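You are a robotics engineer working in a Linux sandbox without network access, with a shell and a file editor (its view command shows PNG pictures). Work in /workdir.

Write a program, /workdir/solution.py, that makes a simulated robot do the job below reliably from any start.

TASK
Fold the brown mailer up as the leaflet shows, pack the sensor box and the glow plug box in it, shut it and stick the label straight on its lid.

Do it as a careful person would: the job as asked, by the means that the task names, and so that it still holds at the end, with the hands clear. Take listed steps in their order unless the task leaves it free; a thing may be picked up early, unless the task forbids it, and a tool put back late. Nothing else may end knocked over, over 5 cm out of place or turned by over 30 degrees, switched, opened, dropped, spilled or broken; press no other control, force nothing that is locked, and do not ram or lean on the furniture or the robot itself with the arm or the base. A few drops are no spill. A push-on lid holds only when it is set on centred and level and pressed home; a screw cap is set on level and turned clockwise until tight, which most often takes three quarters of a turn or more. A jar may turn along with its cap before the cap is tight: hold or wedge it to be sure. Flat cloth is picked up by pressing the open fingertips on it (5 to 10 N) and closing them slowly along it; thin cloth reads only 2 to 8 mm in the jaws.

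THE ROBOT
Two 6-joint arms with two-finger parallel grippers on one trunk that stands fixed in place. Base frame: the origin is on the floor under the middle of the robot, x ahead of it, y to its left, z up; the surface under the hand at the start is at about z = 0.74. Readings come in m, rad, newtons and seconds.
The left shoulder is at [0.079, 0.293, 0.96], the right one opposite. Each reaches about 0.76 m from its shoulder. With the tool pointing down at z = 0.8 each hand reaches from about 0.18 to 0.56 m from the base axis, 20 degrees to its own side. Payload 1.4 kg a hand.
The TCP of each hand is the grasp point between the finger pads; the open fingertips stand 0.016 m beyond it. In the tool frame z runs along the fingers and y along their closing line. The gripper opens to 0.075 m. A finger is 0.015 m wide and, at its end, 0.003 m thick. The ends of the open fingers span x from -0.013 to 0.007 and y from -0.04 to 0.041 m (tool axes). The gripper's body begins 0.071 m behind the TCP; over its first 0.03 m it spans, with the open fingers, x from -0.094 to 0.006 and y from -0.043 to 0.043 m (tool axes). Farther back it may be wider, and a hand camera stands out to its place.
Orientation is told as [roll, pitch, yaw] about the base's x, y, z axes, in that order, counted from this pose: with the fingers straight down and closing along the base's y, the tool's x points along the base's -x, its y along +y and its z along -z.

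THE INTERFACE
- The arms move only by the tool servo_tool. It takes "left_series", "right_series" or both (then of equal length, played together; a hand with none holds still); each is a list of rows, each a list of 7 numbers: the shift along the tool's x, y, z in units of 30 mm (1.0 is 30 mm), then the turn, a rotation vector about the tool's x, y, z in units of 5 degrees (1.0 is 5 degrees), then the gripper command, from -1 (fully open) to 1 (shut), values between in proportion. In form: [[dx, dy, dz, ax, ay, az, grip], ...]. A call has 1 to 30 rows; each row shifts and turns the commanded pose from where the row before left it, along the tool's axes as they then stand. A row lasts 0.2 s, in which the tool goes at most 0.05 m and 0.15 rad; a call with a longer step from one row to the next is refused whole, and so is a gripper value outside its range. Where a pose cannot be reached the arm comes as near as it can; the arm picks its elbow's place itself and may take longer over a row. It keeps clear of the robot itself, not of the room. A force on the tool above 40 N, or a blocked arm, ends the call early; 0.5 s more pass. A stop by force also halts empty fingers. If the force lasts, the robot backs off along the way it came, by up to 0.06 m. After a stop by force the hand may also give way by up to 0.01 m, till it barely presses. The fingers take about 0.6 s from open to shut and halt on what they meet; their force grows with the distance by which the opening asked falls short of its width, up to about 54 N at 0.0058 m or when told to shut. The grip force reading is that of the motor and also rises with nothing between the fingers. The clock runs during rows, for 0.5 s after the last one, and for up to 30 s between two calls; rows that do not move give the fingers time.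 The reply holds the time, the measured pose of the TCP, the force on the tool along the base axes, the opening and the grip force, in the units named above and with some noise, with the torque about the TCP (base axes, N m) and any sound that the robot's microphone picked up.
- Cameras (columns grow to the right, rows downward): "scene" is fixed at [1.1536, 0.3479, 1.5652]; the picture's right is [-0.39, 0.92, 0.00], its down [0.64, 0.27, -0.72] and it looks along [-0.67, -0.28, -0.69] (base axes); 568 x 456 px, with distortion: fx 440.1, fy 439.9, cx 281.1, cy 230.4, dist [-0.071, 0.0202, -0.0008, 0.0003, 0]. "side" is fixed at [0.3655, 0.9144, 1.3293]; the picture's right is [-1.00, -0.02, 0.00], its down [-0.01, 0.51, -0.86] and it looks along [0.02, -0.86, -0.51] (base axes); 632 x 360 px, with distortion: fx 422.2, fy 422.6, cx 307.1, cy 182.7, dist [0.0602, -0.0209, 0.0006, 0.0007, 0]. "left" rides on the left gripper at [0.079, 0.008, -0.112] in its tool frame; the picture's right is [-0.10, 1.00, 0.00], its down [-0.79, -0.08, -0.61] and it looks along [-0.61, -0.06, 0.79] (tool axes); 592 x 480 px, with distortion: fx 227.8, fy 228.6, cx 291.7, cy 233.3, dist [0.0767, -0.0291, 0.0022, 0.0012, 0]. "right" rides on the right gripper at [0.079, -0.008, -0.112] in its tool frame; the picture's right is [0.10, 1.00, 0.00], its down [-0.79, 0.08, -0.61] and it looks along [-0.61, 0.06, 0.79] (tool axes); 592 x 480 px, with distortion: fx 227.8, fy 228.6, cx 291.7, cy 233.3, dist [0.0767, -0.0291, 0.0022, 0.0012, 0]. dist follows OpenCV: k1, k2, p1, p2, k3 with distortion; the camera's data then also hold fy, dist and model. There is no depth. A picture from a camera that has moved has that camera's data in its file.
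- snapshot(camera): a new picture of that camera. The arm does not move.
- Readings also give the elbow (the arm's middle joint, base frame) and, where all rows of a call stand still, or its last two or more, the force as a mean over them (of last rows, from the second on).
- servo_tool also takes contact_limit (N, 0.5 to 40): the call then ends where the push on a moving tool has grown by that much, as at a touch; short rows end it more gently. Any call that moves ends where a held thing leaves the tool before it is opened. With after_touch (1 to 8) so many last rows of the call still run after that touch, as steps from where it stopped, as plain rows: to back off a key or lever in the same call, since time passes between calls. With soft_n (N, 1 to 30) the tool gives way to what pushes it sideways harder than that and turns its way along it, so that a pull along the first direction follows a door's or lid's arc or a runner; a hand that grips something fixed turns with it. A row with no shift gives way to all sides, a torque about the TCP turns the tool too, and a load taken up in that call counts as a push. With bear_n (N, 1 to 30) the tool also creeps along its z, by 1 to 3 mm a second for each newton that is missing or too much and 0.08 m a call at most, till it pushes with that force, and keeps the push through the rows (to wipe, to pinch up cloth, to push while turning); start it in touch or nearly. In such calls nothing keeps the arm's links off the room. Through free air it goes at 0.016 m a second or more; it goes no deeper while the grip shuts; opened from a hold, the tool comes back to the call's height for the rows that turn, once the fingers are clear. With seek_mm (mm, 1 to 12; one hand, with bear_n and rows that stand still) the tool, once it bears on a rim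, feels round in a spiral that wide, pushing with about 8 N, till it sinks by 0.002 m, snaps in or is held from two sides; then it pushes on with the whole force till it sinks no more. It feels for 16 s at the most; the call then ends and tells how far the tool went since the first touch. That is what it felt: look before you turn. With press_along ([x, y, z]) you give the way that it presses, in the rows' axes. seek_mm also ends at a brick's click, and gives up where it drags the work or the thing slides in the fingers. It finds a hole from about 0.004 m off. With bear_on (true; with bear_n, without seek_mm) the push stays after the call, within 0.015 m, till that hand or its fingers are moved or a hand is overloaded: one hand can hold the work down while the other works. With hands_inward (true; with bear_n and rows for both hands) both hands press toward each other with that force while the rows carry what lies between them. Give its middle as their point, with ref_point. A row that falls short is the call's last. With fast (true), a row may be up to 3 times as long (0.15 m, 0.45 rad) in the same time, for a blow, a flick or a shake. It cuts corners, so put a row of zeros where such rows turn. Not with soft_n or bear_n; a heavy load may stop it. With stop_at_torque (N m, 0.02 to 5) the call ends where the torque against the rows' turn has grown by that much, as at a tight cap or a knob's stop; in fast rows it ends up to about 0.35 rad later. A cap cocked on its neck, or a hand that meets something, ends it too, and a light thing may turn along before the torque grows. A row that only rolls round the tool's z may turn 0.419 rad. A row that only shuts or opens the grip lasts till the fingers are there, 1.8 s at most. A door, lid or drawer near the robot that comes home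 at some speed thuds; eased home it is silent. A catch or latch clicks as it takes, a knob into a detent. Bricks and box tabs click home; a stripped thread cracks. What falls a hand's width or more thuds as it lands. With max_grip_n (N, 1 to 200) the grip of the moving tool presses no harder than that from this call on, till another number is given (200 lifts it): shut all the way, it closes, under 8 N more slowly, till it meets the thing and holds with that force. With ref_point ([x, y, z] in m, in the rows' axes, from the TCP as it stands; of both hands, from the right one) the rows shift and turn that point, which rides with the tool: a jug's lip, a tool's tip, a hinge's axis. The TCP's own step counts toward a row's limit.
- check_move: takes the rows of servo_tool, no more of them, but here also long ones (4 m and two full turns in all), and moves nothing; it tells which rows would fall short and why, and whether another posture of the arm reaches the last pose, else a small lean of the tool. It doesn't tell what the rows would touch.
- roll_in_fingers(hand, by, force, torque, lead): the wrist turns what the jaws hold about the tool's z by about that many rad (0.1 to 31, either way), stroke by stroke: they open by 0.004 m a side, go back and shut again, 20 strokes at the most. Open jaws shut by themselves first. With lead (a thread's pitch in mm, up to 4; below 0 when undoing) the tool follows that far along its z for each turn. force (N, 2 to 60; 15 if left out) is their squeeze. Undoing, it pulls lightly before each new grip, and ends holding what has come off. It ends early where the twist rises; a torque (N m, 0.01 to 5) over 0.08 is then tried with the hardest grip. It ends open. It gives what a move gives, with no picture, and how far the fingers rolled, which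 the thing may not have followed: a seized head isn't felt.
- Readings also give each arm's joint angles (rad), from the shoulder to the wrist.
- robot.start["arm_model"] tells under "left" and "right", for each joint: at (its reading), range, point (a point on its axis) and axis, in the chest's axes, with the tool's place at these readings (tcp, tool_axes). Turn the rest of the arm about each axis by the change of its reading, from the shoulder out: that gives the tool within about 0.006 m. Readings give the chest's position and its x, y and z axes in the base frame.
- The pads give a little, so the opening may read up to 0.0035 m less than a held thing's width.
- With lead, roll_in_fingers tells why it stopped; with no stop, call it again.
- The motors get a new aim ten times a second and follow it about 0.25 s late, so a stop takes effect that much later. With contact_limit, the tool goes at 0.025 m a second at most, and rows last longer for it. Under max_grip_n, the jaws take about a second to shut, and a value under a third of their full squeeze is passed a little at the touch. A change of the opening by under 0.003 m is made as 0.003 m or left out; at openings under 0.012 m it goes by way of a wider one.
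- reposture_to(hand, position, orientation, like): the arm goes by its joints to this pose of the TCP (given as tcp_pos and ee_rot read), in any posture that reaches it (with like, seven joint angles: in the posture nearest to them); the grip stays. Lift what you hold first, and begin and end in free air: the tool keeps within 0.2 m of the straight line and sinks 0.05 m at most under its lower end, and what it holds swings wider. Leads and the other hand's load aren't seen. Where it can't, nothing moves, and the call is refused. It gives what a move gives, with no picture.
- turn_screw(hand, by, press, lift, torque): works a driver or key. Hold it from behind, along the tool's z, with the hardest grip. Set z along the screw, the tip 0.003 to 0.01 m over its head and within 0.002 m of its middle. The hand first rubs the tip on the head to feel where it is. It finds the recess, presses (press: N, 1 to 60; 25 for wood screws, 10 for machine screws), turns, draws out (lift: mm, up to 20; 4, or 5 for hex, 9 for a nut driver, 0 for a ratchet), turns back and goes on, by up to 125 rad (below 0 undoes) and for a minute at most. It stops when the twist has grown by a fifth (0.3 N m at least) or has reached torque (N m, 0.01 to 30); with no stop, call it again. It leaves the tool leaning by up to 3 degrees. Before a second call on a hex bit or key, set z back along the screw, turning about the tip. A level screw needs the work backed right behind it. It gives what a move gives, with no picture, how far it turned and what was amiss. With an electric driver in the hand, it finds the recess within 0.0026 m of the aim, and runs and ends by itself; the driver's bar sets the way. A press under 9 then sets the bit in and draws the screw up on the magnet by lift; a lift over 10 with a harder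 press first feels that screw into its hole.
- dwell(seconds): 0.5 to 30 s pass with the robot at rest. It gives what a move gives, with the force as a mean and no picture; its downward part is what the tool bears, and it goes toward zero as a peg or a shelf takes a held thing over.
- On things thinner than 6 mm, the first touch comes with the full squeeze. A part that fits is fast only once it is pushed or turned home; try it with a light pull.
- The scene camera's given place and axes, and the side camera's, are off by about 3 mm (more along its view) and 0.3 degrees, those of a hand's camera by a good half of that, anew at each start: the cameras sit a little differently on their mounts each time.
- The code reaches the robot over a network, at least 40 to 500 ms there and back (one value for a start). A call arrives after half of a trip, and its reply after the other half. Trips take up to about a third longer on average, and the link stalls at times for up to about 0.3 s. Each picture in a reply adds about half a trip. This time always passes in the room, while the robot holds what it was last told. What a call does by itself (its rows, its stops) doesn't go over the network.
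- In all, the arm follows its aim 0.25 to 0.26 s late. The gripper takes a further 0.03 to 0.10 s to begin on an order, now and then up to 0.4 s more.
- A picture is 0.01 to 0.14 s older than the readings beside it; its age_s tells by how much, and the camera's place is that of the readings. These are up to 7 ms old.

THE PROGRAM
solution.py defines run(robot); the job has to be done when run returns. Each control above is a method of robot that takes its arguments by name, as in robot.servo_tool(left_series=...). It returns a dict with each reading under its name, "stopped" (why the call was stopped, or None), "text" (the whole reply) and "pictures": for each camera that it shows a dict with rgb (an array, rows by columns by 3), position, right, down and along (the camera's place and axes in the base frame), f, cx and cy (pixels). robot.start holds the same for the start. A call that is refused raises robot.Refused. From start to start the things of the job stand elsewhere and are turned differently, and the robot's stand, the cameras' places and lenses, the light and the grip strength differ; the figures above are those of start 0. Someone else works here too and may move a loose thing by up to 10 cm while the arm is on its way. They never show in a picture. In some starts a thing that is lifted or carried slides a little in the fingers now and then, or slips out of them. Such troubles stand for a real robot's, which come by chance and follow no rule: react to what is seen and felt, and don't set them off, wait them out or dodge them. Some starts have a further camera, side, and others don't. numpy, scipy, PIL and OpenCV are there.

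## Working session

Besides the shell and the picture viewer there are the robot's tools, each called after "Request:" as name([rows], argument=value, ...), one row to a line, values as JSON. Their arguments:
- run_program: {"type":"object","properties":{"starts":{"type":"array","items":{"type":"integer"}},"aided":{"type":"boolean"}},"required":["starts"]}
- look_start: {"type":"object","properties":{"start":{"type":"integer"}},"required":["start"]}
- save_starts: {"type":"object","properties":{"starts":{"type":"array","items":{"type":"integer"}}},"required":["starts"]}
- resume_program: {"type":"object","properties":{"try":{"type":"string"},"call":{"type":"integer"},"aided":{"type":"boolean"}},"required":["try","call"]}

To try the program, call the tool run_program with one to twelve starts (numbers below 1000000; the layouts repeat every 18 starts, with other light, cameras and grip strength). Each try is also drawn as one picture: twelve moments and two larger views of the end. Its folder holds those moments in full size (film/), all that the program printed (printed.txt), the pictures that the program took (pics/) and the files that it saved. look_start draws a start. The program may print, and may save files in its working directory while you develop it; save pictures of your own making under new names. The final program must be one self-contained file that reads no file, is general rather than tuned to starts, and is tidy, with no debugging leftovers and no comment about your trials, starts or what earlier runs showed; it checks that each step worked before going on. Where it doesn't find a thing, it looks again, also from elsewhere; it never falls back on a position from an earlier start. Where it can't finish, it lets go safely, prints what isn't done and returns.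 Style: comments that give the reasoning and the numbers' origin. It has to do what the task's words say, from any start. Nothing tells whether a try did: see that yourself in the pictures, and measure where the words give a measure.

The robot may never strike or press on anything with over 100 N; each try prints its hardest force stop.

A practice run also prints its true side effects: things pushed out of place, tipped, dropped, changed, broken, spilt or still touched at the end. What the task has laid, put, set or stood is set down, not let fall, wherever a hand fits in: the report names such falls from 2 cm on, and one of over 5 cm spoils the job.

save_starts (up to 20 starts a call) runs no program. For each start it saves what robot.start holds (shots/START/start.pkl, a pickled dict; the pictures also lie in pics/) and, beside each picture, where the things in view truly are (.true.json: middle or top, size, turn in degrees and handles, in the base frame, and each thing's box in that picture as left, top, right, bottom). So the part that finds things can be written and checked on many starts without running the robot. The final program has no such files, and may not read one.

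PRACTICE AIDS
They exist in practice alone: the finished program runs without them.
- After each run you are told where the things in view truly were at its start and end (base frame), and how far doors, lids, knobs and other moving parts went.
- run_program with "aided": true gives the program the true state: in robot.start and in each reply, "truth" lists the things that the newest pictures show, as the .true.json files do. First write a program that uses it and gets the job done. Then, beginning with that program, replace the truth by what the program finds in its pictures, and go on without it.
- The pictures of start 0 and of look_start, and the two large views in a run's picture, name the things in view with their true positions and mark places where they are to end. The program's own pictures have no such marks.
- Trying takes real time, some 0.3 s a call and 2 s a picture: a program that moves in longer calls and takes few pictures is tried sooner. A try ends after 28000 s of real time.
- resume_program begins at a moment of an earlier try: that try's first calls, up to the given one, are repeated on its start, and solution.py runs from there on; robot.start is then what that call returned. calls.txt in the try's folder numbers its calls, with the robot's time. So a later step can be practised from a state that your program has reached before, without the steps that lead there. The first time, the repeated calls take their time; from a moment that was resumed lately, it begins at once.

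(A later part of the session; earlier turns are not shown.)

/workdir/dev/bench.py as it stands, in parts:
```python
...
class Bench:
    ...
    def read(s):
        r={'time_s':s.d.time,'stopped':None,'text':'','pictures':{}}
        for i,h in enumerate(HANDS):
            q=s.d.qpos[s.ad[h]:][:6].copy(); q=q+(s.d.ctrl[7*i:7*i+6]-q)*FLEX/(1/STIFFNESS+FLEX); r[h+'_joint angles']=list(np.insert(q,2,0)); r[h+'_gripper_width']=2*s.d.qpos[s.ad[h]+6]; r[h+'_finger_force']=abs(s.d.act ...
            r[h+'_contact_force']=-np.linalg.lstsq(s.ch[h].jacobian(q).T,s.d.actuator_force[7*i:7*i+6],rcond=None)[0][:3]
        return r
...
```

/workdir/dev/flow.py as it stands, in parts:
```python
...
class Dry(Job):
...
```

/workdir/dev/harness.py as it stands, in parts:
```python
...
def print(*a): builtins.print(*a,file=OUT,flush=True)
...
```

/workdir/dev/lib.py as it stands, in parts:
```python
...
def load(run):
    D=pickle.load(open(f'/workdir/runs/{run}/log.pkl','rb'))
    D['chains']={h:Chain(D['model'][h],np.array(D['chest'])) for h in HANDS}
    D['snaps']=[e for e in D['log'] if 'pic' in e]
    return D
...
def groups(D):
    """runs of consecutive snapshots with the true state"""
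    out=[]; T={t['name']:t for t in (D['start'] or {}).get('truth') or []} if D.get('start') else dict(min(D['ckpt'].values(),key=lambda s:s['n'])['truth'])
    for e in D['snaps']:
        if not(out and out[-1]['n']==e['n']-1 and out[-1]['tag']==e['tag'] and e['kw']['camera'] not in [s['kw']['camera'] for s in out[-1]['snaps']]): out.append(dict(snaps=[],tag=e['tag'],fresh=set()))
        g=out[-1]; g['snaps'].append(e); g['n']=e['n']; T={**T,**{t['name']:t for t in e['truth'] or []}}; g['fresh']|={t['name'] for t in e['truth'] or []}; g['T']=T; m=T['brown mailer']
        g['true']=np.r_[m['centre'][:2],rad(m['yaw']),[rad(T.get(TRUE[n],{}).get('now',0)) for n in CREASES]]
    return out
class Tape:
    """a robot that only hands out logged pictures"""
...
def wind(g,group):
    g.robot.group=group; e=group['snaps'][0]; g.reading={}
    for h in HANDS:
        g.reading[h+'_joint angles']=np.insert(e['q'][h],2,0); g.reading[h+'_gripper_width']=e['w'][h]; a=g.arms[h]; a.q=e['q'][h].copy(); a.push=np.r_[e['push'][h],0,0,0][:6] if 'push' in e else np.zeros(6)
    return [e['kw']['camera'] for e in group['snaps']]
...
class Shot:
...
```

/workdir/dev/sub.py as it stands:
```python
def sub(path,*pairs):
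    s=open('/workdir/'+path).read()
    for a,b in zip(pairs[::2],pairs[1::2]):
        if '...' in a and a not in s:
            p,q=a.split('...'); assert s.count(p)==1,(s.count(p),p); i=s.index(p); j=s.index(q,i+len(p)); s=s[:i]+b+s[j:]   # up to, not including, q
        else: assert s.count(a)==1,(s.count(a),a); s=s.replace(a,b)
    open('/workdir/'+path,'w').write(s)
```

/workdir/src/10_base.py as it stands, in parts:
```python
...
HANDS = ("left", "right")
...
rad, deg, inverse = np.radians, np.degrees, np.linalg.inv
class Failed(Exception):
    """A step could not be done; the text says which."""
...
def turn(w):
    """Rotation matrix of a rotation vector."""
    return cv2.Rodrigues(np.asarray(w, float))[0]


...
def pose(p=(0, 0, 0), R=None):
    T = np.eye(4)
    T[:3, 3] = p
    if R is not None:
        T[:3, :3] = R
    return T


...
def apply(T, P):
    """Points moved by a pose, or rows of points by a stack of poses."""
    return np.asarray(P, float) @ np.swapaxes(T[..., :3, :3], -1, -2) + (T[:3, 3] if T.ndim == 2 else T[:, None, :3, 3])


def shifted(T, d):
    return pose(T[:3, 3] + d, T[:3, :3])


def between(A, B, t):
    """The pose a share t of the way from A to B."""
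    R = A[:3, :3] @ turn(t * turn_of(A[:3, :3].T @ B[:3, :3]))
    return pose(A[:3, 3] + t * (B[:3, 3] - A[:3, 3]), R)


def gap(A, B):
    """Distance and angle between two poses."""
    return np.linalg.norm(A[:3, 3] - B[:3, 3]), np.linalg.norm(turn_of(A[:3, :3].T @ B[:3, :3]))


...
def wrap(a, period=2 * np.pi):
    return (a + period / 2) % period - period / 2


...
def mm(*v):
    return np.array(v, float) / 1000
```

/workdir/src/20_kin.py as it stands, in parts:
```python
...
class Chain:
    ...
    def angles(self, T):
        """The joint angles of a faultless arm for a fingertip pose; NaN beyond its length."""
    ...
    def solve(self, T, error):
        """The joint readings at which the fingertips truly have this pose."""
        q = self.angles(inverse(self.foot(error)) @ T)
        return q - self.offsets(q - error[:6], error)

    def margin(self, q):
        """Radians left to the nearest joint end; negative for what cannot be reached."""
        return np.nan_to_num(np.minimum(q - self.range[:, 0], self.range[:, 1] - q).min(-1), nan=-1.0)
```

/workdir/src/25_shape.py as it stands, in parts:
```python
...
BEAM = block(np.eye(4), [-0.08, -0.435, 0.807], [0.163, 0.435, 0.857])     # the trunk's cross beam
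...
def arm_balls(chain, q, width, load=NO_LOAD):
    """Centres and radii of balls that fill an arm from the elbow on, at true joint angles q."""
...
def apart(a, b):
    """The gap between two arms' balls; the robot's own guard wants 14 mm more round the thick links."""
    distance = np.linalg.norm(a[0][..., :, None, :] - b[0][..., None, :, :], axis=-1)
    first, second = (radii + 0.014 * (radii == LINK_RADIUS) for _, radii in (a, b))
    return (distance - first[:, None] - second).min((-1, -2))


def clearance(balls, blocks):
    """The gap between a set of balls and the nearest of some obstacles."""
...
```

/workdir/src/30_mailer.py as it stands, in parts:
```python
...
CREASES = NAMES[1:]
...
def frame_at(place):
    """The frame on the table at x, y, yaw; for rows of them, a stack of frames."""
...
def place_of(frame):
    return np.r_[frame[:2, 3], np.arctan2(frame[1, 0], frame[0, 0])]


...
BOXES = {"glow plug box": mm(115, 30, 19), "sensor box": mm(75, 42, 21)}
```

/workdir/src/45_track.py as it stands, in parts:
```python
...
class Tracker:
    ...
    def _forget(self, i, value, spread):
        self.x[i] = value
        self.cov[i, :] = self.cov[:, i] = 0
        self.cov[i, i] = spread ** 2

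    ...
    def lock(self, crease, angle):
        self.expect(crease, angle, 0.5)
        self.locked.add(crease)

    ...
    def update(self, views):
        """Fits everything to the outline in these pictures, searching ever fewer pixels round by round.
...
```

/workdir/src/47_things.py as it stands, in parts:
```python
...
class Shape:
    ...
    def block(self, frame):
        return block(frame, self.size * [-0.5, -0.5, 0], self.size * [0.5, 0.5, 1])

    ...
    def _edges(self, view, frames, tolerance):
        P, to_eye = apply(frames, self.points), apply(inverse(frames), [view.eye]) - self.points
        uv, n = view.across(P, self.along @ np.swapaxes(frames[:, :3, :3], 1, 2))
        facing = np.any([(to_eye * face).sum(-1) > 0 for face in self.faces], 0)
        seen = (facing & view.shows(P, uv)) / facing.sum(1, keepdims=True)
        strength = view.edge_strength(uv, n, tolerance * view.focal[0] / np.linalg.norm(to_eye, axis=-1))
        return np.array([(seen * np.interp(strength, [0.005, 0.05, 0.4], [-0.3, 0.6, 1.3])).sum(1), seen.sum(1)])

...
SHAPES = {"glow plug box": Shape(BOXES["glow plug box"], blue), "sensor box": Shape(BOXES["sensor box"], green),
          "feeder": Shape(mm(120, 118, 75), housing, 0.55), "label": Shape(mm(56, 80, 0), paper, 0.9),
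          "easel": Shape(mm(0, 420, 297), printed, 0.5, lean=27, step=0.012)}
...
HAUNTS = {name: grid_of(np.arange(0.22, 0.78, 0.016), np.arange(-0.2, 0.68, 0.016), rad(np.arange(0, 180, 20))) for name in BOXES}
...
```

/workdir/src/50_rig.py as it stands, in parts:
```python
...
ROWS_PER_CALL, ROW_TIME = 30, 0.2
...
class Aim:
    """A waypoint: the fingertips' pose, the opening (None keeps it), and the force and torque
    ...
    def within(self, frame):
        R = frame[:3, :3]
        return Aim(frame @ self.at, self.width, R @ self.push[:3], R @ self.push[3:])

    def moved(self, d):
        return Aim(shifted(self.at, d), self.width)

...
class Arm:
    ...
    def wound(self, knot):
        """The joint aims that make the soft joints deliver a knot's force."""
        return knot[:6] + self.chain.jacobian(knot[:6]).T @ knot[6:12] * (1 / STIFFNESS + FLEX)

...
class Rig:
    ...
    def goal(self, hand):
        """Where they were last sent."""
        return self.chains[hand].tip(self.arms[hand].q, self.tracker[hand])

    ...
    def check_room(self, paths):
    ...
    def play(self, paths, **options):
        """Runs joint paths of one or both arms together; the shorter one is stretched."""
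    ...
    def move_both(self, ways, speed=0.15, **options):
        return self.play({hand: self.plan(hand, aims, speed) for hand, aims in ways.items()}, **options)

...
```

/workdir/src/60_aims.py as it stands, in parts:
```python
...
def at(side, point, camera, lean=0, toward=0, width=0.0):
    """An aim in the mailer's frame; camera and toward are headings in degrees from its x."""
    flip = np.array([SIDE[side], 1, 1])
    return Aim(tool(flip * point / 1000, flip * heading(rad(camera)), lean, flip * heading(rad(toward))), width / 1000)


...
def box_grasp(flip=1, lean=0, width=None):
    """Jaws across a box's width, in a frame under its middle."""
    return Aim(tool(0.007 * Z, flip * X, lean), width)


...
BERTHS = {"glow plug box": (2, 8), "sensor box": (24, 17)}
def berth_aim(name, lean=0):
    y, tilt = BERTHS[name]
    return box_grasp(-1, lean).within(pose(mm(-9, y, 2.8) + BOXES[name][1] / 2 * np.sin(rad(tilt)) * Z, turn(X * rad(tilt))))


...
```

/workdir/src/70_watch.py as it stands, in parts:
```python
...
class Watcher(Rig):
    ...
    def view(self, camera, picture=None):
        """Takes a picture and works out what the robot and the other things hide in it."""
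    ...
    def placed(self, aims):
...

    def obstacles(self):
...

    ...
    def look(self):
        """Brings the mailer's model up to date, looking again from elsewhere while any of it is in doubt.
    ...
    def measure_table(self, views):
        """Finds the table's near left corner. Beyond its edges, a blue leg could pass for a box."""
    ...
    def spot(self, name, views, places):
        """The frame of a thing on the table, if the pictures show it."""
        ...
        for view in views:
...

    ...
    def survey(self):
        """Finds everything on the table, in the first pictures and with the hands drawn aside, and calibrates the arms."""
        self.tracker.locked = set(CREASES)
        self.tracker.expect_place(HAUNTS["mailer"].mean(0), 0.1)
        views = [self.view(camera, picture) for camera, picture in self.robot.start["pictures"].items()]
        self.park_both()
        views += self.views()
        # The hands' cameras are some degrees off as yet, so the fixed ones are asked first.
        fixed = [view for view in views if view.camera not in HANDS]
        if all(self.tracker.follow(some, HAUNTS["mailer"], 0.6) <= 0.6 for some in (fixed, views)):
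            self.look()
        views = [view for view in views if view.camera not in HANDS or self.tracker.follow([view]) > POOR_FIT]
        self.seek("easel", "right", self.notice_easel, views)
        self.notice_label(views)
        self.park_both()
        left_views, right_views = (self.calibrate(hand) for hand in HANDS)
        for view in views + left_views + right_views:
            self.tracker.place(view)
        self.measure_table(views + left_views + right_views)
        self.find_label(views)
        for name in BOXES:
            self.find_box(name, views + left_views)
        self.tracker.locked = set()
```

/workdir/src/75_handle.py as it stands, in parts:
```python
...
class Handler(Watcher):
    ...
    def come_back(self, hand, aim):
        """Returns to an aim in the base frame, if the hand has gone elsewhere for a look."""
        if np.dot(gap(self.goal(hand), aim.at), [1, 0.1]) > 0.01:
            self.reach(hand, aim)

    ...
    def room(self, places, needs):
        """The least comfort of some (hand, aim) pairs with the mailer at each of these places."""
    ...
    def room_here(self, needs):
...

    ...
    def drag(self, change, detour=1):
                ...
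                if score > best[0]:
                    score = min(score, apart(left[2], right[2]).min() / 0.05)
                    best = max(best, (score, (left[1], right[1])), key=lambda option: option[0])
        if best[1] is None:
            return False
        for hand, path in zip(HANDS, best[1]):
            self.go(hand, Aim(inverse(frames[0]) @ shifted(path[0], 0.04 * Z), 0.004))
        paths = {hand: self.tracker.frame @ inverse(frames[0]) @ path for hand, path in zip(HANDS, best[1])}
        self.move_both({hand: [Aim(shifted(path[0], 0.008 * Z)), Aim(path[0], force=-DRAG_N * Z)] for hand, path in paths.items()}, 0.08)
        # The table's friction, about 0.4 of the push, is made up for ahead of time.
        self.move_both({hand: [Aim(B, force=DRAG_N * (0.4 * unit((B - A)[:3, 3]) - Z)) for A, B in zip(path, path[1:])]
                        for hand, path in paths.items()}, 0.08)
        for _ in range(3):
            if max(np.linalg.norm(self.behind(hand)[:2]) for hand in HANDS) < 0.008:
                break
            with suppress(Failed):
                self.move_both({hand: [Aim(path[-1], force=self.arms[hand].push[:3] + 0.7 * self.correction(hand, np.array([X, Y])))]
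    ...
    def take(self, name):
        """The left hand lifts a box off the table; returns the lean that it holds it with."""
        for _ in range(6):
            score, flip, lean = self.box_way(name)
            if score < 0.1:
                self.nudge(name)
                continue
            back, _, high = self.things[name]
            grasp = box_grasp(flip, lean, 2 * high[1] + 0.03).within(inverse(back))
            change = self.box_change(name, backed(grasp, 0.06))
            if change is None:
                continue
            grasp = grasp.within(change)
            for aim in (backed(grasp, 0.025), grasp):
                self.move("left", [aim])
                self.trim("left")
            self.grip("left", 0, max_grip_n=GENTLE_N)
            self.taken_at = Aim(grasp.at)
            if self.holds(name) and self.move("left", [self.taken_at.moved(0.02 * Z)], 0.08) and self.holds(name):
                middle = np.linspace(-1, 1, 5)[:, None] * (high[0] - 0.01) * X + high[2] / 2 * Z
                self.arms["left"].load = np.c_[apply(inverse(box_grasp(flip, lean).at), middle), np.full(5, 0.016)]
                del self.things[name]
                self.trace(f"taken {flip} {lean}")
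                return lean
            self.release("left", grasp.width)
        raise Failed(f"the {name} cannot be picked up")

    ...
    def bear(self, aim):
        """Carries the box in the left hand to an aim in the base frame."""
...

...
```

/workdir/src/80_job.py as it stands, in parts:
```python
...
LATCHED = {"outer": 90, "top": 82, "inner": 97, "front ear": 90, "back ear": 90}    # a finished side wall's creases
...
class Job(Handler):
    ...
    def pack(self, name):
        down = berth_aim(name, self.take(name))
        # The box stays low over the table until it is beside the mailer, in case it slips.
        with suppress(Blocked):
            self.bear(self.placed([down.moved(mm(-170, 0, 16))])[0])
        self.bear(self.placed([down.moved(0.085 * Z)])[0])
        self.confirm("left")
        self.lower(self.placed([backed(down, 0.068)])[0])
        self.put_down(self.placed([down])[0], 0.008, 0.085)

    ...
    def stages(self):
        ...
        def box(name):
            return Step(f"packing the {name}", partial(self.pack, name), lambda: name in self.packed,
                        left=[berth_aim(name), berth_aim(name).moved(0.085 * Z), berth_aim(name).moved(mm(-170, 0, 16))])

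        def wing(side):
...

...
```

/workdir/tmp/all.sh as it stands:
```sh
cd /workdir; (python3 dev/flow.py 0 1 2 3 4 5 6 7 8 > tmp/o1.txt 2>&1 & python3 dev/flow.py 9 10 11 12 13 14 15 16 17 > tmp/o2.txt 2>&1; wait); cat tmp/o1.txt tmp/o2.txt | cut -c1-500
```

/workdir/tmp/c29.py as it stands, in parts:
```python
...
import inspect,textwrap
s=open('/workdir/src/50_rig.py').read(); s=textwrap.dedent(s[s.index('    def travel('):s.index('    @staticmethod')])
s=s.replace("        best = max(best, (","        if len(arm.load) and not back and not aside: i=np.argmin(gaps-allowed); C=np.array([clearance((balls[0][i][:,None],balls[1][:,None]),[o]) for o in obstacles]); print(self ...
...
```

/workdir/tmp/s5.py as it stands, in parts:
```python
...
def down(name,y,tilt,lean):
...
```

```bash
cd /workdir && export OMP_NUM_THREADS=1 && sed -n 1,22p src/25_shape.py; cat > tmp/c30.py <<'E'
import sys; sys.path.insert(0,'/workdir/dev')
from lib import *
r=Shot(0); g=Job(r); print(deg(g.chains['left'].range).round())
for c,a in dict(front=89,back=89,tuck=16).items(): g.tracker.lock(c,a)
for s in HANDS:
    for p,a in LATCHED.items(): g.tracker.lock(f'{s} {p}',a)
yaws=np.arange(-140,-20,10)
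print('      ',yaws)
for flip in(-1,1):
  for lean in (0,20):
    for x,y in((0.4,0.05),(0.42,0.15),(0.45,0.25)):
        P=np.array([[x,y,a] for a in rad(yaws)]); out=[]
        for name in BOXES:
            yy,tilt=BERTHS[name]; b=box_grasp(flip,lean).within(pose(mm(9*flip,yy,2.8)+BOXES[name][1]/2*np.sin(rad(tilt))*Z,turn(X*rad(tilt))))
            out.append(g.room(P,[('left',b),('left',b.moved(0.085*Z))]))
        print(flip,lean,x,y,np.min(out,0).round(1),deg(g.chains['left'].angles(frame_at(P[4])@b.at)).round())
E
python3 tmp/c30.py; sed -n '/def expect(/,/def place(/p' src/45_track.py | head -60
```

```text
# ------------------------------------------------------------------ the robot's shape

def _hand_balls():
    """Balls (x, y, z, radius in mm, from the fingertips) that fill a hand with its fingers shut.

    The outline was measured in pictures that one hand took of the other.
    """
    balls = [(2, 0, -5, 5), (-1, 0, -17, 9), (-1, 0, -33, 12), (-20, 0, -33, 10), (-38, 0, -50, 11)]
    balls += [(x, y, -55, 13) for x in (-1, -20) for y in (-7, 7)]                       # fingers
    balls += [(x, y, -83, 17) for x in (-80, -55, -28, -3) for y in (-31, -10, 10, 31)]  # slide plate
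    balls += [(x, y, -66, 10) for x in (-86, -65) for y in (-14, 14)] + [(-82, 0, -110, 17)]
    balls += [(-44, 0, z, 31) for z in (-120, -145, -170)]                               # wrist
    balls += [(x, 0, -137, 7) for x in (0, 20, 40, 60)] + [(86, 0, -136, 19)]            # camera on its stalk
    return np.array(balls, float) / 1000


HAND_BALLS = _hand_balls()
FINGER_BALLS = 9
LINK_RADIUS = 0.034

[[-148.  173.]
 [ -88.  118.]
 [   2.  175.]
 [ -88.   88.]
 [   2.  178.]
 [-118.  118.]]
       [-140 -130 -120 -110 -100  -90  -80  -70  -60  -50  -40  -30]
-1 0 0.4 0.05 [-0.5 -0.5 -0.5 -0.3 -0.   0.3  0.8  1.3  1.3  1.3  1.2  1. ] [ 43.  42. 100.  24.  99. -59.]
-1 0 0.42 0.15 [-0.2 -0.4 -0.5 -0.5 -0.4 -0.1  0.2  0.6  1.1  1.3  1.3  1.3] [ 29.  34. 114.  16.  95. -72.]
-1 0 0.45 0.25 [-0.6 -0.1 -0.3 -0.5 -0.5 -0.4 -0.3  0.   0.4  0.8  1.3  1.3] [ 13.  33. 116.  14.  91. -88.]
-1 20 0.4 0.05 [-0.3 -0.5 -0.6 -0.5 -0.3 -0.   0.4  0.8  1.3  1.3  1.3  1.3] [ 34.  34. 114.   8.  79. -66.]
-1 20 0.42 0.15 [-0.4 -0.2 -0.4 -0.6 -0.5 -0.4 -0.1  0.2  0.7  1.2  1.3  1.3] [ 19.  31. 120.  10.  73. -81.]
-1 20 0.45 0.25 [-1.3 -0.7 -0.1 -0.3 -0.5 -0.6 -0.5 -0.3  0.   0.4  0.9  1.3] [  2.  33. 115.  18.  68. -98.]
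1 0 0.4 0.05 [-0.3 -0.5 -0.5 -0.5 -0.3 -0.3 -0.8 -1.4 -2.  -2.6 -3.1 -2.6] [ 34.  36. 111.  17.  97. 113.]
1 0 0.42 0.15 [ 0.  -0.3 -0.4 -0.5 -0.5 -0.4 -0.1 -0.6 -1.2 -1.8 -2.4 -2.9] [ 18.  32. 119.  13.  92.  98.]
1 0 0.45 0.25 [ 0.6  0.2 -0.1 -0.4 -0.5 -0.5 -0.5 -0.2 -0.3 -0.9 -1.5 -2. ] [  2.  34. 115.  14.  88.  82.]
1 20 0.4 0.05 [-0.5 -0.6 -0.5 -0.2 -0.3 -0.9 -1.4 -2.  -2.5 -3.  -3.  -2.5] [ 42.  43.  97.  37. 116. 124.]
1 20 0.42 0.15 [-0.3 -0.5 -0.6 -0.5 -0.3 -0.1 -0.7 -1.3 -1.8 -2.3 -2.8 -3.1] [ 28.  34. 112.  24. 114. 109.]
1 20 0.45 0.25 [ 0.2 -0.1 -0.4 -0.5 -0.6 -0.4 -0.2 -0.4 -1.  -1.5 -2.  -2.5] [ 12.  32. 116.  15. 111.  92.]
    def expect(self, crease, angle, spread=12):
        """Start afresh on a crease that has been worked on (degrees)."""
        self._forget(3 + CREASES.index(crease), rad(angle), rad(spread))

    def lock(self, crease, angle):
        self.expect(crease, angle, 0.5)
        self.locked.add(crease)

    def expect_place(self, place, spread):
        """Start afresh on x, y and yaw; the spread holds 0.14 m from the middle as well."""
        for i, s in enumerate((spread, spread, spread / 0.14)):
            self._forget(i, place[i], s)

    def loosen(self, spread, degrees):
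        """The mailer may have slid by about this much, and what stands up may have swung."""
        swing = [degrees * (frame[2, 2] < 0.998 and name not in self.locked) for name, frame in zip(CREASES, self.frames[1:])]
        part = self.part["mailer"]
        self.cov[part, part] += np.diag(np.r_[spread, spread, spread / 0.14, rad(swing)]) ** 2

    # -------------------------------------------------------------- the cameras

    def camera_pose(self, view, error):
        if view.camera not in HANDS:
            return twist_pose(view.read, error)
        chain = self.chains[view.camera]
        seat = inverse(chain.tip(view.joints)) @ view.read
        return chain.tip(view.joints - view.bend, error) @ twist_pose(seat, np.r_[error[19:22], error[16:19]])

    def place(self, view):
```

```bash
cd /workdir && export OMP_NUM_THREADS=1 && cat > tmp/e.py <<'E'
import sys; sys.path.insert(0,'/workdir/dev')
from sub import sub
sub('src/80_job.py',
'''        # The box stays low over the table until it is beside the mailer, in case it slips.
        with suppress(Blocked):
            self.bear(self.placed([down.moved(mm(-170, 0, 16))])[0])
''','''        # The box stays low over the table until it is beside the lid, where there is room for that.
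        beside = down.moved(mm(-205, 145, 16) - down.at[1, 3] * Y)
        if self.room_here([("left", beside)]) > 0.5 and clearance((apply(self.tracker.frame @ beside.at, self.arms["left"].load[:, :3]), 0.025), self.obstacles()) > 0:
            self.bear(beside.within(self.tracker.frame))
''',
', berth_aim(name).moved(0.085 * Z), berth_aim(name).moved(mm(-170, 0, 16))])',', berth_aim(name).moved(0.085 * Z)])')
sub('src/75_handle.py','* X + high[2] / 2 * Z','* X + 0.014 * Z')
E
python3 tmp/e.py; cat > tmp/c31.py <<'E'
import sys; sys.path.insert(0,'/workdir/dev')
src=open('/workdir/dev/flow.py').read(); a,b=src.split('for st in map(int,sys.argv[1:]):')
exec(a)
def cr(self,paths):
    try: Job.check_room(self,paths)
    except Failed:
        balls = {hand: self.balls(hand, paths[hand][:, :6], paths[hand][:, 12].max()) if hand in paths else self.balls(hand) for hand in HANDS}
        given = [arm_balls(self.chains[hand], np.array([self.arms[hand].wound(knot) for knot in path]), path[:, 12].max()) for hand, path in paths.items()]
        print(self.tracker['mailer'][:3],apart(*balls.values())*1e3,*[clearance(b, [BEAM])*1e3 for b in [*balls.values(), *given]],sep='\n'); raise
Dry.check_room=cr
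exec('for st in map(int,sys.argv[1:]):'+b)
E
python3 tmp/c31.py 7 4 | cut -c1-250
```

```text
[ 0.38  0.2  -2.3 ]
[25.99 24.07 23.96 25.67 27.02 19.18 12.63  7.78  5.05  4.77  7.01 11.64 18.36 26.79 36.56 47.53 59.62 67.67 74.93 72.14 67.95 64.11 60.36 55.04 54.58 54.11]
[165.38 169.85 175.15 181.21 182.35 177.65 173.81 170.91 169.03 168.25 168.61 170.15 172.86 176.74 181.75 187.84 194.96 203.02 211.96 221.71 232.19 243.35 254.97 252.12 250.94 249.76]
[46.86 46.82 46.55 46.32 46.14 46.05 45.93 45.67 45.46 45.32 45.26 45.25 45.25 45.25 45.24 45.24 45.24 45.24 45.24 45.24 45.24 45.24 45.24 45.24 45.24 45.24]
[165.38 169.85 175.15 181.21 182.35 177.65 173.81 170.91 169.03 168.25 168.61 170.15 172.86 176.74 181.75 187.84 194.96 203.02 211.96 221.71 232.19 243.35 254.97 252.12 245.33 235.09]
[46.86 46.82 46.55 46.32 46.14 46.05 45.93 45.67 45.46 45.32 45.26 45.25 45.25 45.25 45.24 44.71 43.38 42.02 40.63 39.21 37.76 36.31 35.41 35.31 35.86 33.68]
lifting the front flap's edge: the arm would touch the robot
7 23 calls 43s cpu 3  z20 z20 |lffe 387 120 -30 r1.30 FAIL lifting the front flap's edge: Failed('the arm would touch the robot') attempt:405 settle:181 <genexpr>:181 drag:44 drag:237 move_both:190 play:39 play:164 cr:5 check_room:155
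4 486 calls 834s cpu 24  z45 z20 |lffe 400 40 -30 r1.30 |lrife 500 20 -70 r1.30 |frbe 425 140 -100 r1.16 |pgpb 400 100 -45 r1.30 z46 z270 z25 z349 |bt 400 120 -85 r0.98 |sl 387 60 -105 r1.30 |llsol 412 40 -65 r1.30 (30, -1)
```

```bash
cd /workdir && export OMP_NUM_THREADS=1 && cat > tmp/e.py <<'E'
import sys; sys.path.insert(0,'/workdir/dev')
from sub import sub
sub('src/80_job.py',
'''        # The box stays low over the table until it is beside the lid...        self.bear(self.placed([down.moved(0.085 * Z)])[0])''',
'''        # Where there is room, the box stays low over the table as far as the lid and then goes round its wing.
        for step in (mm(-215, 140, 18), mm(-215, 40, 112), mm(-160, 0, 112)):
            aim = down.moved(step - down.at[1, 3] * Y)
            box = apply(self.tracker.frame @ aim.at, self.arms["left"].load[:, :3])
            if self.room_here([("left", aim)]) > 0.4 and clearance((box, 0.02), self.obstacles()) > 0:
                self.bear(aim.within(self.tracker.frame))
''')
sub('src/50_rig.py',
'''    def plan(self, hand, aims, speed):...    def balls(''',
'''    def pace(self, hand, aims, speed):
        """How many rows the way to each of some aims takes."""
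        arm, counts = self.arms[hand], []
        last, width = Aim(self.goal(hand), None, *arm.push.reshape(2, 3)), arm.width
        for aim in aims:
            (distance, angle), newtons = gap(last.at, aim.at), np.linalg.norm((aim.push - last.push)[:3])
            distance = max(distance, newtons / 700)     # the arm gives about 700 N/m
            angle += 0.02 * newtons                     # and the wrist up to 0.02 rad/N
            opening = 0 if aim.width is None else aim.width - width
            rows = max(distance / (speed * ROW_TIME), angle / min(0.11, speed * ROW_TIME * 8), abs(opening) / 0.025)
            counts.append(max(1, int(np.ceil(rows - 1e-6))))
            last, width = aim, width + opening
        return counts

    def plan(self, hand, aims, counts):
        """Knots, a row apart, along straight lines through the aims."""
        arm, error = self.arms[hand], self.tracker[hand]
        knot, last, path = arm.knot, self.goal(hand), []
        for aim, rows in zip(aims, counts):
            start, end = knot[6:], np.r_[aim.push, knot[12] if aim.width is None else aim.width]
            for share in np.arange(1, rows + 1) / rows:
                q = arm.chain.solve(between(last, aim.at, share), error)
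                if arm.chain.margin(q) < 0:
                    raise Failed(f"the {hand} hand cannot reach where it has to go")
                knot = np.r_[q, start + share * (end - start)]
                path.append(knot)
            last = aim.at
        return path

''',
'''        return self.play({hand: self.plan(hand, aims, speed) for hand, aims in ways.items()}, **options)''',
'''        """Moves along straight lines; two hands pass their aims in step."""
        counts = np.max([self.pace(hand, aims, speed) for hand, aims in ways.items()], 0)
        return self.play({hand: self.plan(hand, aims, counts) for hand, aims in ways.items()}, **options)''',
'''        """Runs joint paths of one or both arms together; the shorter one is stretched."""...        self.check_room(paths)''',
'''        """Runs joint paths of one or both arms together; tells whether they got to their ends."""
        paths = {hand: np.array(path) for hand, path in paths.items()}
        count = max(len(path) for path in paths.values())
''')
E
python3 tmp/e.py; sed -n 1,45p src/45_track.py; sed -n '/def place(/,$p' src/45_track.py;  sh tmp/all.sh >/dev/null; cat tmp/o1.txt tmp/o2.txt | sed -E 's/ \|[a-z]+ [0-9]+ -?[0-9]+ -?[0-9]+( r[0-9.]+)?/./g' | cut -c1-250
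```

```text
# ------------------------------------------------------------------ following the mailer

GOOD_FIT, POOR_FIT = 0.75, 0.5     # shares of the outline; a right model finds 0.8 to 0.95 of it, a wrong one under 0.4
SURE = 6.0                         # a crease counts as seen when its spread is under so many degrees
SWING = {"front": (0, 150), "back": (0, 130), "lid": (-45, 100), "tuck": (-45, 120), "ear": (-45, 130),
         "wing": (-30, 140), "outer": (0, 92), "top": (0, 100), "inner": (-6, 110)}


def twist_pose(T, twist):
    """T shifted by twist[:3] and turned in place by twist[3:]."""
    return pose(T[:3, 3] + twist[:3], turn(twist[3:]) @ T[:3, :3])


class Tracker:
    """One Kalman filter for the mailer, both arms' errors and the fixed cameras' errors.

    The mailer's outline is known, so each picture of it both finds the mailer and
    calibrates the camera that took it, and with a hand camera the arm.
    """

    def __init__(self, chains):
        self.chains = chains
        spreads = {"mailer": np.r_[0.1, 0.1, 1.0, np.full(len(CREASES), 1e-3)]}
        spreads.update({hand: ARM_SPREAD for hand in HANDS})
        spreads.update({camera: np.r_[[0.004] * 3, [rad(0.3)] * 3] for camera in ("scene", "side")})
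        ends = np.cumsum([len(s) for s in spreads.values()])
        self.part = {key: slice(end - len(s), end) for (key, s), end in zip(spreads.items(), ends)}
        self.x = np.zeros(ends[-1])
        self.cov = np.diag(np.concatenate(list(spreads.values())) ** 2)
        self.locked = set()     # creases that cannot move

    def __getitem__(self, key):
        return self.x[self.part[key]]

    @property
    def frame(self):
        return frame_at(self.x[:3])

    @property
    def frames(self):
        return np.array(list(panel_poses(self["mailer"]).values()))

    def angle(self, crease):
    def place(self, view):
        view.pose = twist_pose(self.camera_pose(view, self[view.camera]), view.jitter)

    def _camera_slope(self, view):
        """How the camera's pose changes with each of its error terms."""
        error = self[view.camera]
        T = self.camera_pose(view, error)
        moved = [self.camera_pose(view, error + 1e-5 * e) for e in np.eye(len(error))]
        return np.array([np.r_[M[:3, 3] - T[:3, 3], turn_of(M[:3, :3] @ T[:3, :3].T)] for M in moved]).T / 1e-5

    # -------------------------------------------------------------- fine fitting

    @staticmethod
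    def _slopes(view, frames, P, n, owner):
        """Change of each point's pixel along n with the mailer's state and with the camera's pose."""
        g = ((view.project(P + 1e-5 * np.eye(3)[:, None]) - view.project(P)) * n).sum(-1).T / 1e-5
        moment = np.cross(P, g)
        columns = [g[:, 0], g[:, 1], (moment - np.cross(frames[0, :3, 3], g))[:, 2]]
        for i, (name, frame) in enumerate(zip(CREASES, frames[1:])):
            point, axis = apply(frame, PANELS[name][1]), frame[:3, :3] @ PANELS[name][2]
            columns.append((moment @ axis - g @ np.cross(axis, point)) * ANCESTRY[owner, i])
        return np.array(columns).T, -np.c_[g, moment - np.cross(view.eye, g)]

    def update(self, views):
        """Fits everything to the outline in these pictures, searching ever fewer pixels round by round.

        Returns the share of the expected outline that was found in place.
        """
        prior, size = self.x.copy(), len(self.x)
        slopes = [self._camera_slope(view) for view in views]
        spread = np.diag(np.concatenate([np.zeros(size)] + [view.play ** 2 for view in views]))
        spread[:size, :size] = self.cov
        known = inverse(spread)
        for view in views:
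            view.jitter = np.zeros(6)
            self.place(view)
        for most in (30, 18, 11, 7, 4, 3):
            frames, found = self.frames, []
            for k, (view, slope) in enumerate(zip(views, slopes)):
                P, n, owner = silhouette(view, frames)
                by_mailer, by_camera = self._slopes(view, frames, P, n, owner)
                J = np.zeros((len(P), len(spread)))
                J[:, self.part["mailer"]] = by_mailer
                J[:, self.part[view.camera]] = by_camera @ slope
                J[:, size + 6 * k:][:, :6] = by_camera
                reach = np.minimum(most, 2.5 + 2.5 * np.sqrt(((J @ spread) * J).sum(1)))
                found.append((J, reach, *find_edges(view, P, n, reach)))
            J, reach, offset, good = (np.concatenate(part) for part in zip(*found))
            away = np.concatenate([self.x - prior] + [view.jitter for view in views])
            rest = offset
            for _ in range(4):
                # Neighbouring points share their errors, so each counts as 1.2 px, not its true 0.3 px.
                weight = good / (1 + (rest / np.maximum(0.7, reach / 4)) ** 2) / np.maximum(1.2, reach / 3) ** 2
                normal = (J.T * weight) @ J + known
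                step = np.linalg.solve(normal, (J.T * weight) @ offset - known @ away)
                rest = offset - J @ step
            self.x += step[:size]
            for view, jitter in zip(views, step[size:].reshape(-1, 6)):
                view.jitter = view.jitter + jitter
                self.place(view)
        self.cov = inverse(normal)[:size, :size]
        return (good & (np.abs(rest) < 2)).sum() / (len(good) + 3)

    # -------------------------------------------------------------- coarse searching

    def sweep(self, views, crease):
        """Tries all angles of a crease against the pictures and takes the best; tells whether that was news."""
        i, frames, now, doubt = CREASES.index(crease), self.frames, self.angle(crease), self.doubt(crease)
        low, high = SWING[crease.split()[-1]]
        change = 3.0 * np.arange(min(0, (low - now) // 3), max(0, (high - now) // 3) + 1)
        point, axis = apply(frames[i + 1], PANELS[crease][1]), frames[i + 1, :3, :3] @ PANELS[crease][2]
        motions = np.array([about(point, axis * a) for a in rad(change)])
        guesses = np.where(ANCESTRY[:, i, None, None], motions[:, None] @ frames, frames)
        possible = (apply(guesses[:, i + 1], OUTLINES[crease])[..., 2].min(1) > TABLE - 0.003) | (change == 0)
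        change, guesses = change[possible], guesses[possible]
        # It takes little to overrule what a hand should have done, and much for a crease that none has touched.
        score = sum(evidence(view, guesses, ANCESTRY[:, i]) for view in views)
        belief = score - np.minimum(0.5 * (change / max(doubt, 3)) ** 2, 3 if doubt > SURE else 15)
        best = np.argmax(belief)
        lead = score[best] - score[np.abs(change - change[best]) > 10].max(initial=-99)
        self.note(crease, now, now + change[best], lead, doubt)
        news = abs(change[best]) > 7
        if news or doubt > SURE:
            self.expect(crease, now + change[best], 3.5 if lead > 2 else 12)
        return news

    def note(self, *a):
        pass

    def search(self, views, places, count):
        """From the best of these places, slides and turns the model until it lies on brown in all pictures."""
        points = apply(inverse(self.frame), carried(self.frames, FACE_OWNER, FACE_PLACE))[::4]

        def score(places):
            P, total = apply(frame_at(places), points), 0
            for view in views:
                uv = view.project(P)
                total = total + (view.shows(P, uv) * view.pick(view.card, uv).clip(max=0.2)).sum(1)
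            return total

        found, scores, around = [], score(places), grid_of(*[[0, -1, 1]] * 3) * [1, 1, 8]
        for _ in range(3 * count):
            place = places[np.argmax(scores)]
            scores[way_length(way_between(place, places)) < 0.05] = -np.inf
            for step in 0.016 * 0.75 ** np.arange(9):
                near = score(place + step * around)
                place = place + step * around[np.argmax(near)]
            if all(way_length(way_between(place, other)) > 0.012 for _, other in found):
                found.append((near.max(), place))
        return [place for _, place in sorted(found, key=lambda pair: -pair[0])[:count]]

    def _fit(self, views):
        """Sweeps and fine fits in turn; returns the share of the outline found, the state and its covariance."""
        x, cov = self.x.copy(), self.cov
        unsure = [3 + i for i, crease in enumerate(CREASES) if self.doubt(crease) > SURE]
        if unsure and self.update(views) > POOR_FIT:    # a sweep needs the rest of the model within 2 mm
            self.x[unsure] = x[unsure]
            x = self.x
        self.x, self.cov = x, cov
        for view in views:
            self.place(view)
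        for i in unsure:
            self.sweep(views, CREASES[i - 3])
        kept = (0,)
        for _ in range(3):
            fit = self.update(views)
            if fit < kept[0] - 0.04:                    # the last sweep has misled
                break
            kept = fit, self.x.copy(), self.cov.copy()
            if len(views) == 1 or fit < 0.35 or not any([self.sweep(views, crease) for crease in CREASES if crease not in self.locked]):
                break
        return kept

    def follow(self, views, places=None, enough=POOR_FIT):
        """Brings the model up to date, searching these places if it is not where it should be.

        Returns the share of its outline that was found; if that is not enough, nothing is changed."""
        x, cov = self.x.copy(), self.cov.copy()
        best = self._fit(views)
        if places is not None and (best[0] < GOOD_FIT or cov[0, 0] > 0.01 ** 2):
            self.x = x.copy()
            for view in views:
                view.jitter = np.zeros(6)
                self.place(view)
            for place in self.search(views, places, 3):
                self.x, self.cov = x.copy(), cov.copy()
                self.expect_place(place, 0.006)
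                best = max(best, self._fit(views), key=lambda result: result[0])
                if best[0] > GOOD_FIT:
                    break
        self.x, self.cov = best[1:] if best[0] > enough else (x, cov)
        for view in views:
            self.place(view)
        return best[0]
0 489 calls 848s cpu 27  z20 taken -1 30 z45..... z23 z142 z118 z118 taken -1 10 z27 z171 z121 z121.. (0, 1)
1 487 calls 833s cpu 22  taken -1 10 z45 draw[401. 427. z20..... taken -1 10 z48 z142 z117 z118 z27 z146 z121 z121.. (30, 1)
2 489 calls 845s cpu 24  taken 1 10 z45 z45.... z23 z142 z118 z118 taken -1 10 z27 z146 z121 z121... (30, -1)
3 505 calls 884s cpu 31  z20....... z23 z142 z142 z142 taken 1 30 z28 z146 z121 z123... (-30, 1)
4 490 calls 839s cpu 23  z45 z20.... z48 z142 z142 z118 z27 z146 z121 z121... (30, -1)
5 479 calls 843s cpu 24  z45.... z48 z142 z118 z118 z27 z146 z121 z121... (-30, 1)
6 546 calls 961s cpu 33  z20 draw[599. 394. z20........ z23 z142 z118 z118 taken -1 10 z27 z171 z121 z121.... no no. (0, -1)
lifting the front flap's edge: the arm would touch the robot
7 23 calls 43s cpu 3  z20 z20. FAIL lifting the front flap's edge: Failed('the arm would touch the robot') attempt:407 settle:181 <genexpr>:181 drag:44 drag:237 move_both:197 play:39 play:169 check_room:163
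8 506 calls 891s cpu 32  z20 z46...... z23 z142 z118 z118 taken -1 10 z27 z171 z121 z121... (0, -1)
9 495 calls 866s cpu 32  z45 z20....... z48 z142 z118 z118 z27 z146 z121 z121.. (0, 1)
10 497 calls 882s cpu 29  z20 z47..... z23 z142 z118 z118 taken -1 10 z27 z171 z121 z121... (0, -1)
11 500 calls 876s cpu 35  z45. GAP-1. GAP7...... taken -1 10 z49 z142 z117 z143 z27 z146 z121 z121... (-30, 1)
12 501 calls 871s cpu 30  taken -1 30 z20 z20...... z23 z142 z142 z118 taken -1 10 z27 z146 z121 z121... (0, -1)
13 501 calls 868s cpu 33  z20 taken -1 30 z20...... z23 z142 z118 z118 taken -1 10 z27 z146 z121 z121... no no. (0, -1)
14 550 calls 956s cpu 28  z20 z46......... z23 z142 z142 z142 taken -1 10 z27 z146 z121 z121... (0, 1)
15 514 calls 901s cpu 32  z20 taken 1 20 z20....... z23 z142 z118 z118 taken -1 10 z27 z146 z121 z121... (30, -1)
16 491 calls 846s cpu 23  z20 taken -1 20 z20.... z23 z142 z118 z118 taken -1 10 z27 z146 z121 z121... (-30, 1)
17 495 calls 865s cpu 26  z20 z46.... z23 z142 z118 z118 taken -1 10 z27 z171 z121 z121... no no. (30, -1)
```

```bash
cd /workdir && export OMP_NUM_THREADS=1 && python3 tmp/c31.py 7 | cut -c1-350 | head -3; sed -n '/^def apart/,$p' src/25_shape.py
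```

```text
[ 0.38  0.2  -2.3 ]
[25.68 23.54 23.32 25.03 24.79 16.69 10.02  5.27  2.9   3.23  6.32 11.9  19.57 28.89 39.49 51.07 57.46 64.14 68.78 65.4  61.87 58.69 54.93 50.26 52.19 54.11]
[165.38 169.85 175.15 181.21 182.35 177.65 173.81 170.91 169.03 168.25 168.61 170.15 172.86 176.74 181.75 187.84 194.96 203.02 211.96 221.71 232.19 243.35 254.97 252.12 250.94 249.76]
def apart(a, b):
    """The gap between two arms' balls; the robot's own guard wants 14 mm more round the thick links."""
    distance = np.linalg.norm(a[0][..., :, None, :] - b[0][..., None, :, :], axis=-1)
    first, second = (radii + 0.014 * (radii == LINK_RADIUS) for _, radii in (a, b))
    return (distance - first[:, None] - second).min((-1, -2))


def clearance(balls, blocks):
    """The gap between a set of balls and the nearest of some obstacles."""
    least = np.ones(balls[0].shape[:-2])
    for back, low, high in blocks:
        centres = apply(back, balls[0])
        outside = np.maximum(low - centres, centres - high)
        distance = np.linalg.norm(np.maximum(outside, 0), axis=-1) + np.minimum(outside.max(-1), 0)
        least = np.minimum(least, (distance - balls[1]).min(-1))
    return least
```

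```bash
cd /workdir && export OMP_NUM_THREADS=1 && cat > tmp/c31.py <<'E'
import sys; sys.path.insert(0,'/workdir/dev')
src=open('/workdir/dev/flow.py').read(); a,b=src.split('for st in map(int,sys.argv[1:]):')
exec(a)
def mb(self,ways,speed=0.15,**k):
    try: return Job.move_both(self,ways,speed,**k)
    except Failed:
        for h,aims in ways.items(): print(h,self.pace(h,aims,speed),[(a.at[:2,3]*1e3).round().tolist() for a in aims]); print(deg(self.chains[h].angles(np.array([a.at for a in aims]))).round())
        print(apart(*[arm_balls(self.chains[h],self.chains[h].angles(np.array([a.at for a in aims])),0) for h,aims in ways.items()])*1e3)
        raise
Dry.move_both=mb
exec('for st in map(int,sys.argv[1:]):'+b)
E
python3 tmp/c31.py 7 | cut -c1-250
```

```text
left [24, 2] [[541.0, 121.0], [541.0, 121.0]]
[[ 18.  53.  79.  26.  78. -26.]
 [ 18.  53.  79.  25.  78. -26.]]
right [3, 2] [[276.0, 212.0], [276.0, 212.0]]
[[ 70.  61.  64.  31.  95. -20.]
 [ 70.  62.  64.  30.  95. -20.]]
[50.26 54.11]
lifting the front flap's edge: the arm would touch the robot
7 23 calls 43s cpu 3  z20 z20 |lffe 387 120 -30 r1.30 FAIL lifting the front flap's edge: Failed('the arm would touch the robot') attempt:407 settle:181 <genexpr>:181 drag:44 drag:237 mb:5 move_both:197 play:39 play:169 check_room:163
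```

```bash
cd /workdir && export OMP_NUM_THREADS=1 && cat > tmp/e.py <<'E'
import sys; sys.path.insert(0,'/workdir/dev')
from sub import sub
sub('src/75_handle.py',
'''        self.move_both({hand: [Aim(shifted(path[0], 0.008''','''        self.come_back("left", Aim(shifted(paths["left"][0], 0.04 * Z)))
        self.move_both({hand: [Aim(shifted(path[0], 0.008''',
'''if the hand has gone elsewhere for a look."""
        if np.dot(gap(self.goal(hand), aim.at), [1, 0.1]) > 0.01:''','''if the hand has gone elsewhere to look or to make way."""
        if np.dot(gap(self.goal(hand), aim.at), [1, 0.1]) > 0.025:''')
sub('src/70_watch.py','''        self.tracker.locked = set(CREASES)
''','''        self.tracker.locked = set(CREASES)      # each is set free when a hand first works on it
''')
sub('src/45_track.py','''        self._forget(3 + CREASES.index(crease), rad(angle), rad(spread))
''','''        self._forget(3 + CREASES.index(crease), rad(angle), rad(spread))
        self.locked.discard(crease)
''')
E
python3 tmp/e.py; grep -n "tracker.expect(\|tracker.lock(" src/*.py | cut -c1-150; cat > tmp/c32.py <<'E'
import sys,time; sys.path.insert(0,'/workdir/dev')
from lib import *
# regression of the box search on the table
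for run in sys.argv[1:]:
    D=load(run); g=Job(Tape(D)); tr=g.tracker; c0=min(D['ckpt'].values(),key=lambda s:s['n']); V=[]; Gs=groups(D); e=next(G for G in Gs if G['n']>c0['n'])['snaps'][0]; tr.x,tr.cov=e['x'].copy(),e['cov'].copy()
    for G in Gs:
        if G['n']<=c0['n']: V+=[g.view(c) for c in wind(g,G) if c!='side']
    g.measure_table(V); off=g.off_table; g.things={k:v for k,v in c0['extra']['things'].items() if k not in BOXES}; out=run; T=[G for G in Gs if G['n']<=c0['n']][-1]['T']
    err=lambda f,t:'(%.0f,%.0f,%.0f)'%(*(f[:2,3]-t['centre'][:2])*1e3,wrap(deg(place_of(f)[2])-t['yaw'],180))
    for name in BOXES:
        t0=time.time(); f=g.spot(name,V[:9],HAUNTS[name]); out+=' '+('-' if f is None else err(f,T[name]))+'%.0fs'%(time.time()-t0)
    ok=n=0
    for G in [G for G in Gs if G['n']>c0['n'] and len(G['snaps'])>1][::2]:
        ck=max((s for s in D['ckpt'].values() if s['n']<G['n']),key=lambda s:s['n']); g.__dict__.update(ck['extra']); g.off_table=off; g.things={k:v for k,v in g.things.items() if k not in BOXES}
        on={b:G['T'][b] for b in BOXES if G['T'][b]['centre'][2]<0.7515}
        for b,t in on.items(): g.things[b]=SHAPES[b].block(frame_at([*t['centre'][:2],rad(t['yaw'])]))
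        e=next((H for H in Gs if H['n']>G['n']),G)['snaps'][0]; tr.x,tr.cov=e['x'].copy(),e['cov'].copy(); tr.x[:len(G['true'])]=G['true']; V=[g.view(c) for c in wind(g,G) if c!='side' or G['n']%2]
        for name in BOXES:
            t=G['T'][name]; f=g.spot(name,V,HAUNTS[name]); S=SHAPES[name]; F=(frame_at([*t['centre'][:2],rad(t['yaw'])])@S.seat)[None]
            vis=name in on and any(v.camera=='left' and S._edges(v,F,0.003)[1,0]>0.7 and gap(v.pose,F[0])[0]<0.4 for v in V); n+=vis
            if f is None:
                if vis: out+=f" miss{name[0]}{G['n']}"
            elif np.linalg.norm(f[:2,3]-t['centre'][:2])>0.014 or abs(wrap(deg(place_of(f)[2])-t['yaw'],180))>8: out+=f" WRONG{name[0]}{G['n']}{err(f,t)}"+'up'*(name not in on)
            else: ok+=vis
    print(out,f'ok {ok}/{n}',flush=True)
E
(python3 tmp/c32.py $(ls runs | grep -E "^06[56]") 069_start101 > tmp/o3.txt 2>&1 & python3 tmp/c32.py $(ls runs | grep -E "^069" | tail -7) > tmp/o4.txt 2>&1 ; wait); cat tmp/o3.txt tmp/o4.txt | cut -c1-400
```

```text
src/75_handle.py:102:            self.tracker.expect("front", 90, 3)
src/80_job.py:46:        self.tracker.expect(f"{hand} {flap}" if flap == "inner" else flap, 12)
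src/80_job.py:50:        self.tracker.expect(wall, angle)
src/80_job.py:52:            self.tracker.expect(f"{side} {wall} ear", -9, 4)
src/80_job.py:65:        self.tracker.expect("lid", -2, 4)
src/80_job.py:101:        self.tracker.expect(f"{side} {wall} ear", 86)
src/80_job.py:112:        self.tracker.expect("back", 86, 4)
src/80_job.py:134:            self.tracker.expect(f"{side} {part}", LATCHED[part], 12 if part == "outer" and not clicked else 4)
src/80_job.py:140:                self.tracker.lock(f"{side} {part}", angle)
src/80_job.py:142:                self.tracker.lock(wall, 89)
src/80_job.py:144:            self.tracker.expect(f"{side} top", 0, 2)
src/80_job.py:145:            self.tracker.expect(f"{side} inner", 6)
src/80_job.py:200:        self.tracker.expect("lid", -4, 4)
src/80_job.py:201:        self.tracker.expect("tuck", 50)
src/80_job.py:213:        self.tracker.expect(f"{side} wing", 96)
src/80_job.py:219:        self.tracker.expect("lid", lid, 8)
src/80_job.py:220:        self.tracker.expect("tuck", tuck, 8)
src/80_job.py:259:            self.tracker.expect(crease, 90, 12 if crease == "lid" else 4)
src/80_job.py:265:                self.tracker.lock(crease, 90)
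065_start104 (2,-6,2)2s (0,-6,-1)2s ok 5/5
065_start42 (1,5,-0)2s (3,7,0)2s WRONGg670(11,3,13)up ok 6/6
066_start100 (-4,4,1)2s (-5,4,-0)2s ok 9/9
066_start112 (-2,-5,1)2s (-3,-3,-1)2s WRONGs582(-25,1,-87) ok 6/6
066_start116 (-3,-0,-1)2s (-4,-2,0)2s WRONGs579(31,-12,3)up ok 10/10
066_start117 (-4,9,1)2s (-5,7,0)2s WRONGs139(-5,15,-0) WRONGg342(31,-17,-53) WRONGg461(-10,2,-17) WRONGs461(15,9,-58) WRONGg682(-7,27,1)up ok 7/7
069_start101 (6,1,0)2s (6,3,-0)2s WRONGs599(-18,0,90) WRONGs948(2,-2,-28)up ok 3/3
069_start102 (-3,1,1)2s (-4,1,0)2s WRONGs812(-18,23,2)up ok 6/6
069_start103 (-2,-3,-0)2s (-2,-4,0)2s WRONGs410(11,6,-10) ok 36/36
069_start105 (-1,-0,1)2s (-1,-1,-0)2s ok 7/7
069_start106 (9,1,1)2s (8,1,0)2s ok 9/9
069_start107 (2,-10,1)2s (1,-8,0)2s missg255 ok 2/3
069_start110 (-0,7,1)2s (-1,6,-0)2s WRONGs179(5,11,-68) WRONGg627(5,14,8)up WRONGs790(-4,11,14)up WRONGs812(-39,-6,0)up ok 7/7
069_start116 (-3,-0,-1)2s (-4,-1,-0)2s WRONGg770(-9,28,1)up WRONGg780(-9,29,1)up ok 7/7
```

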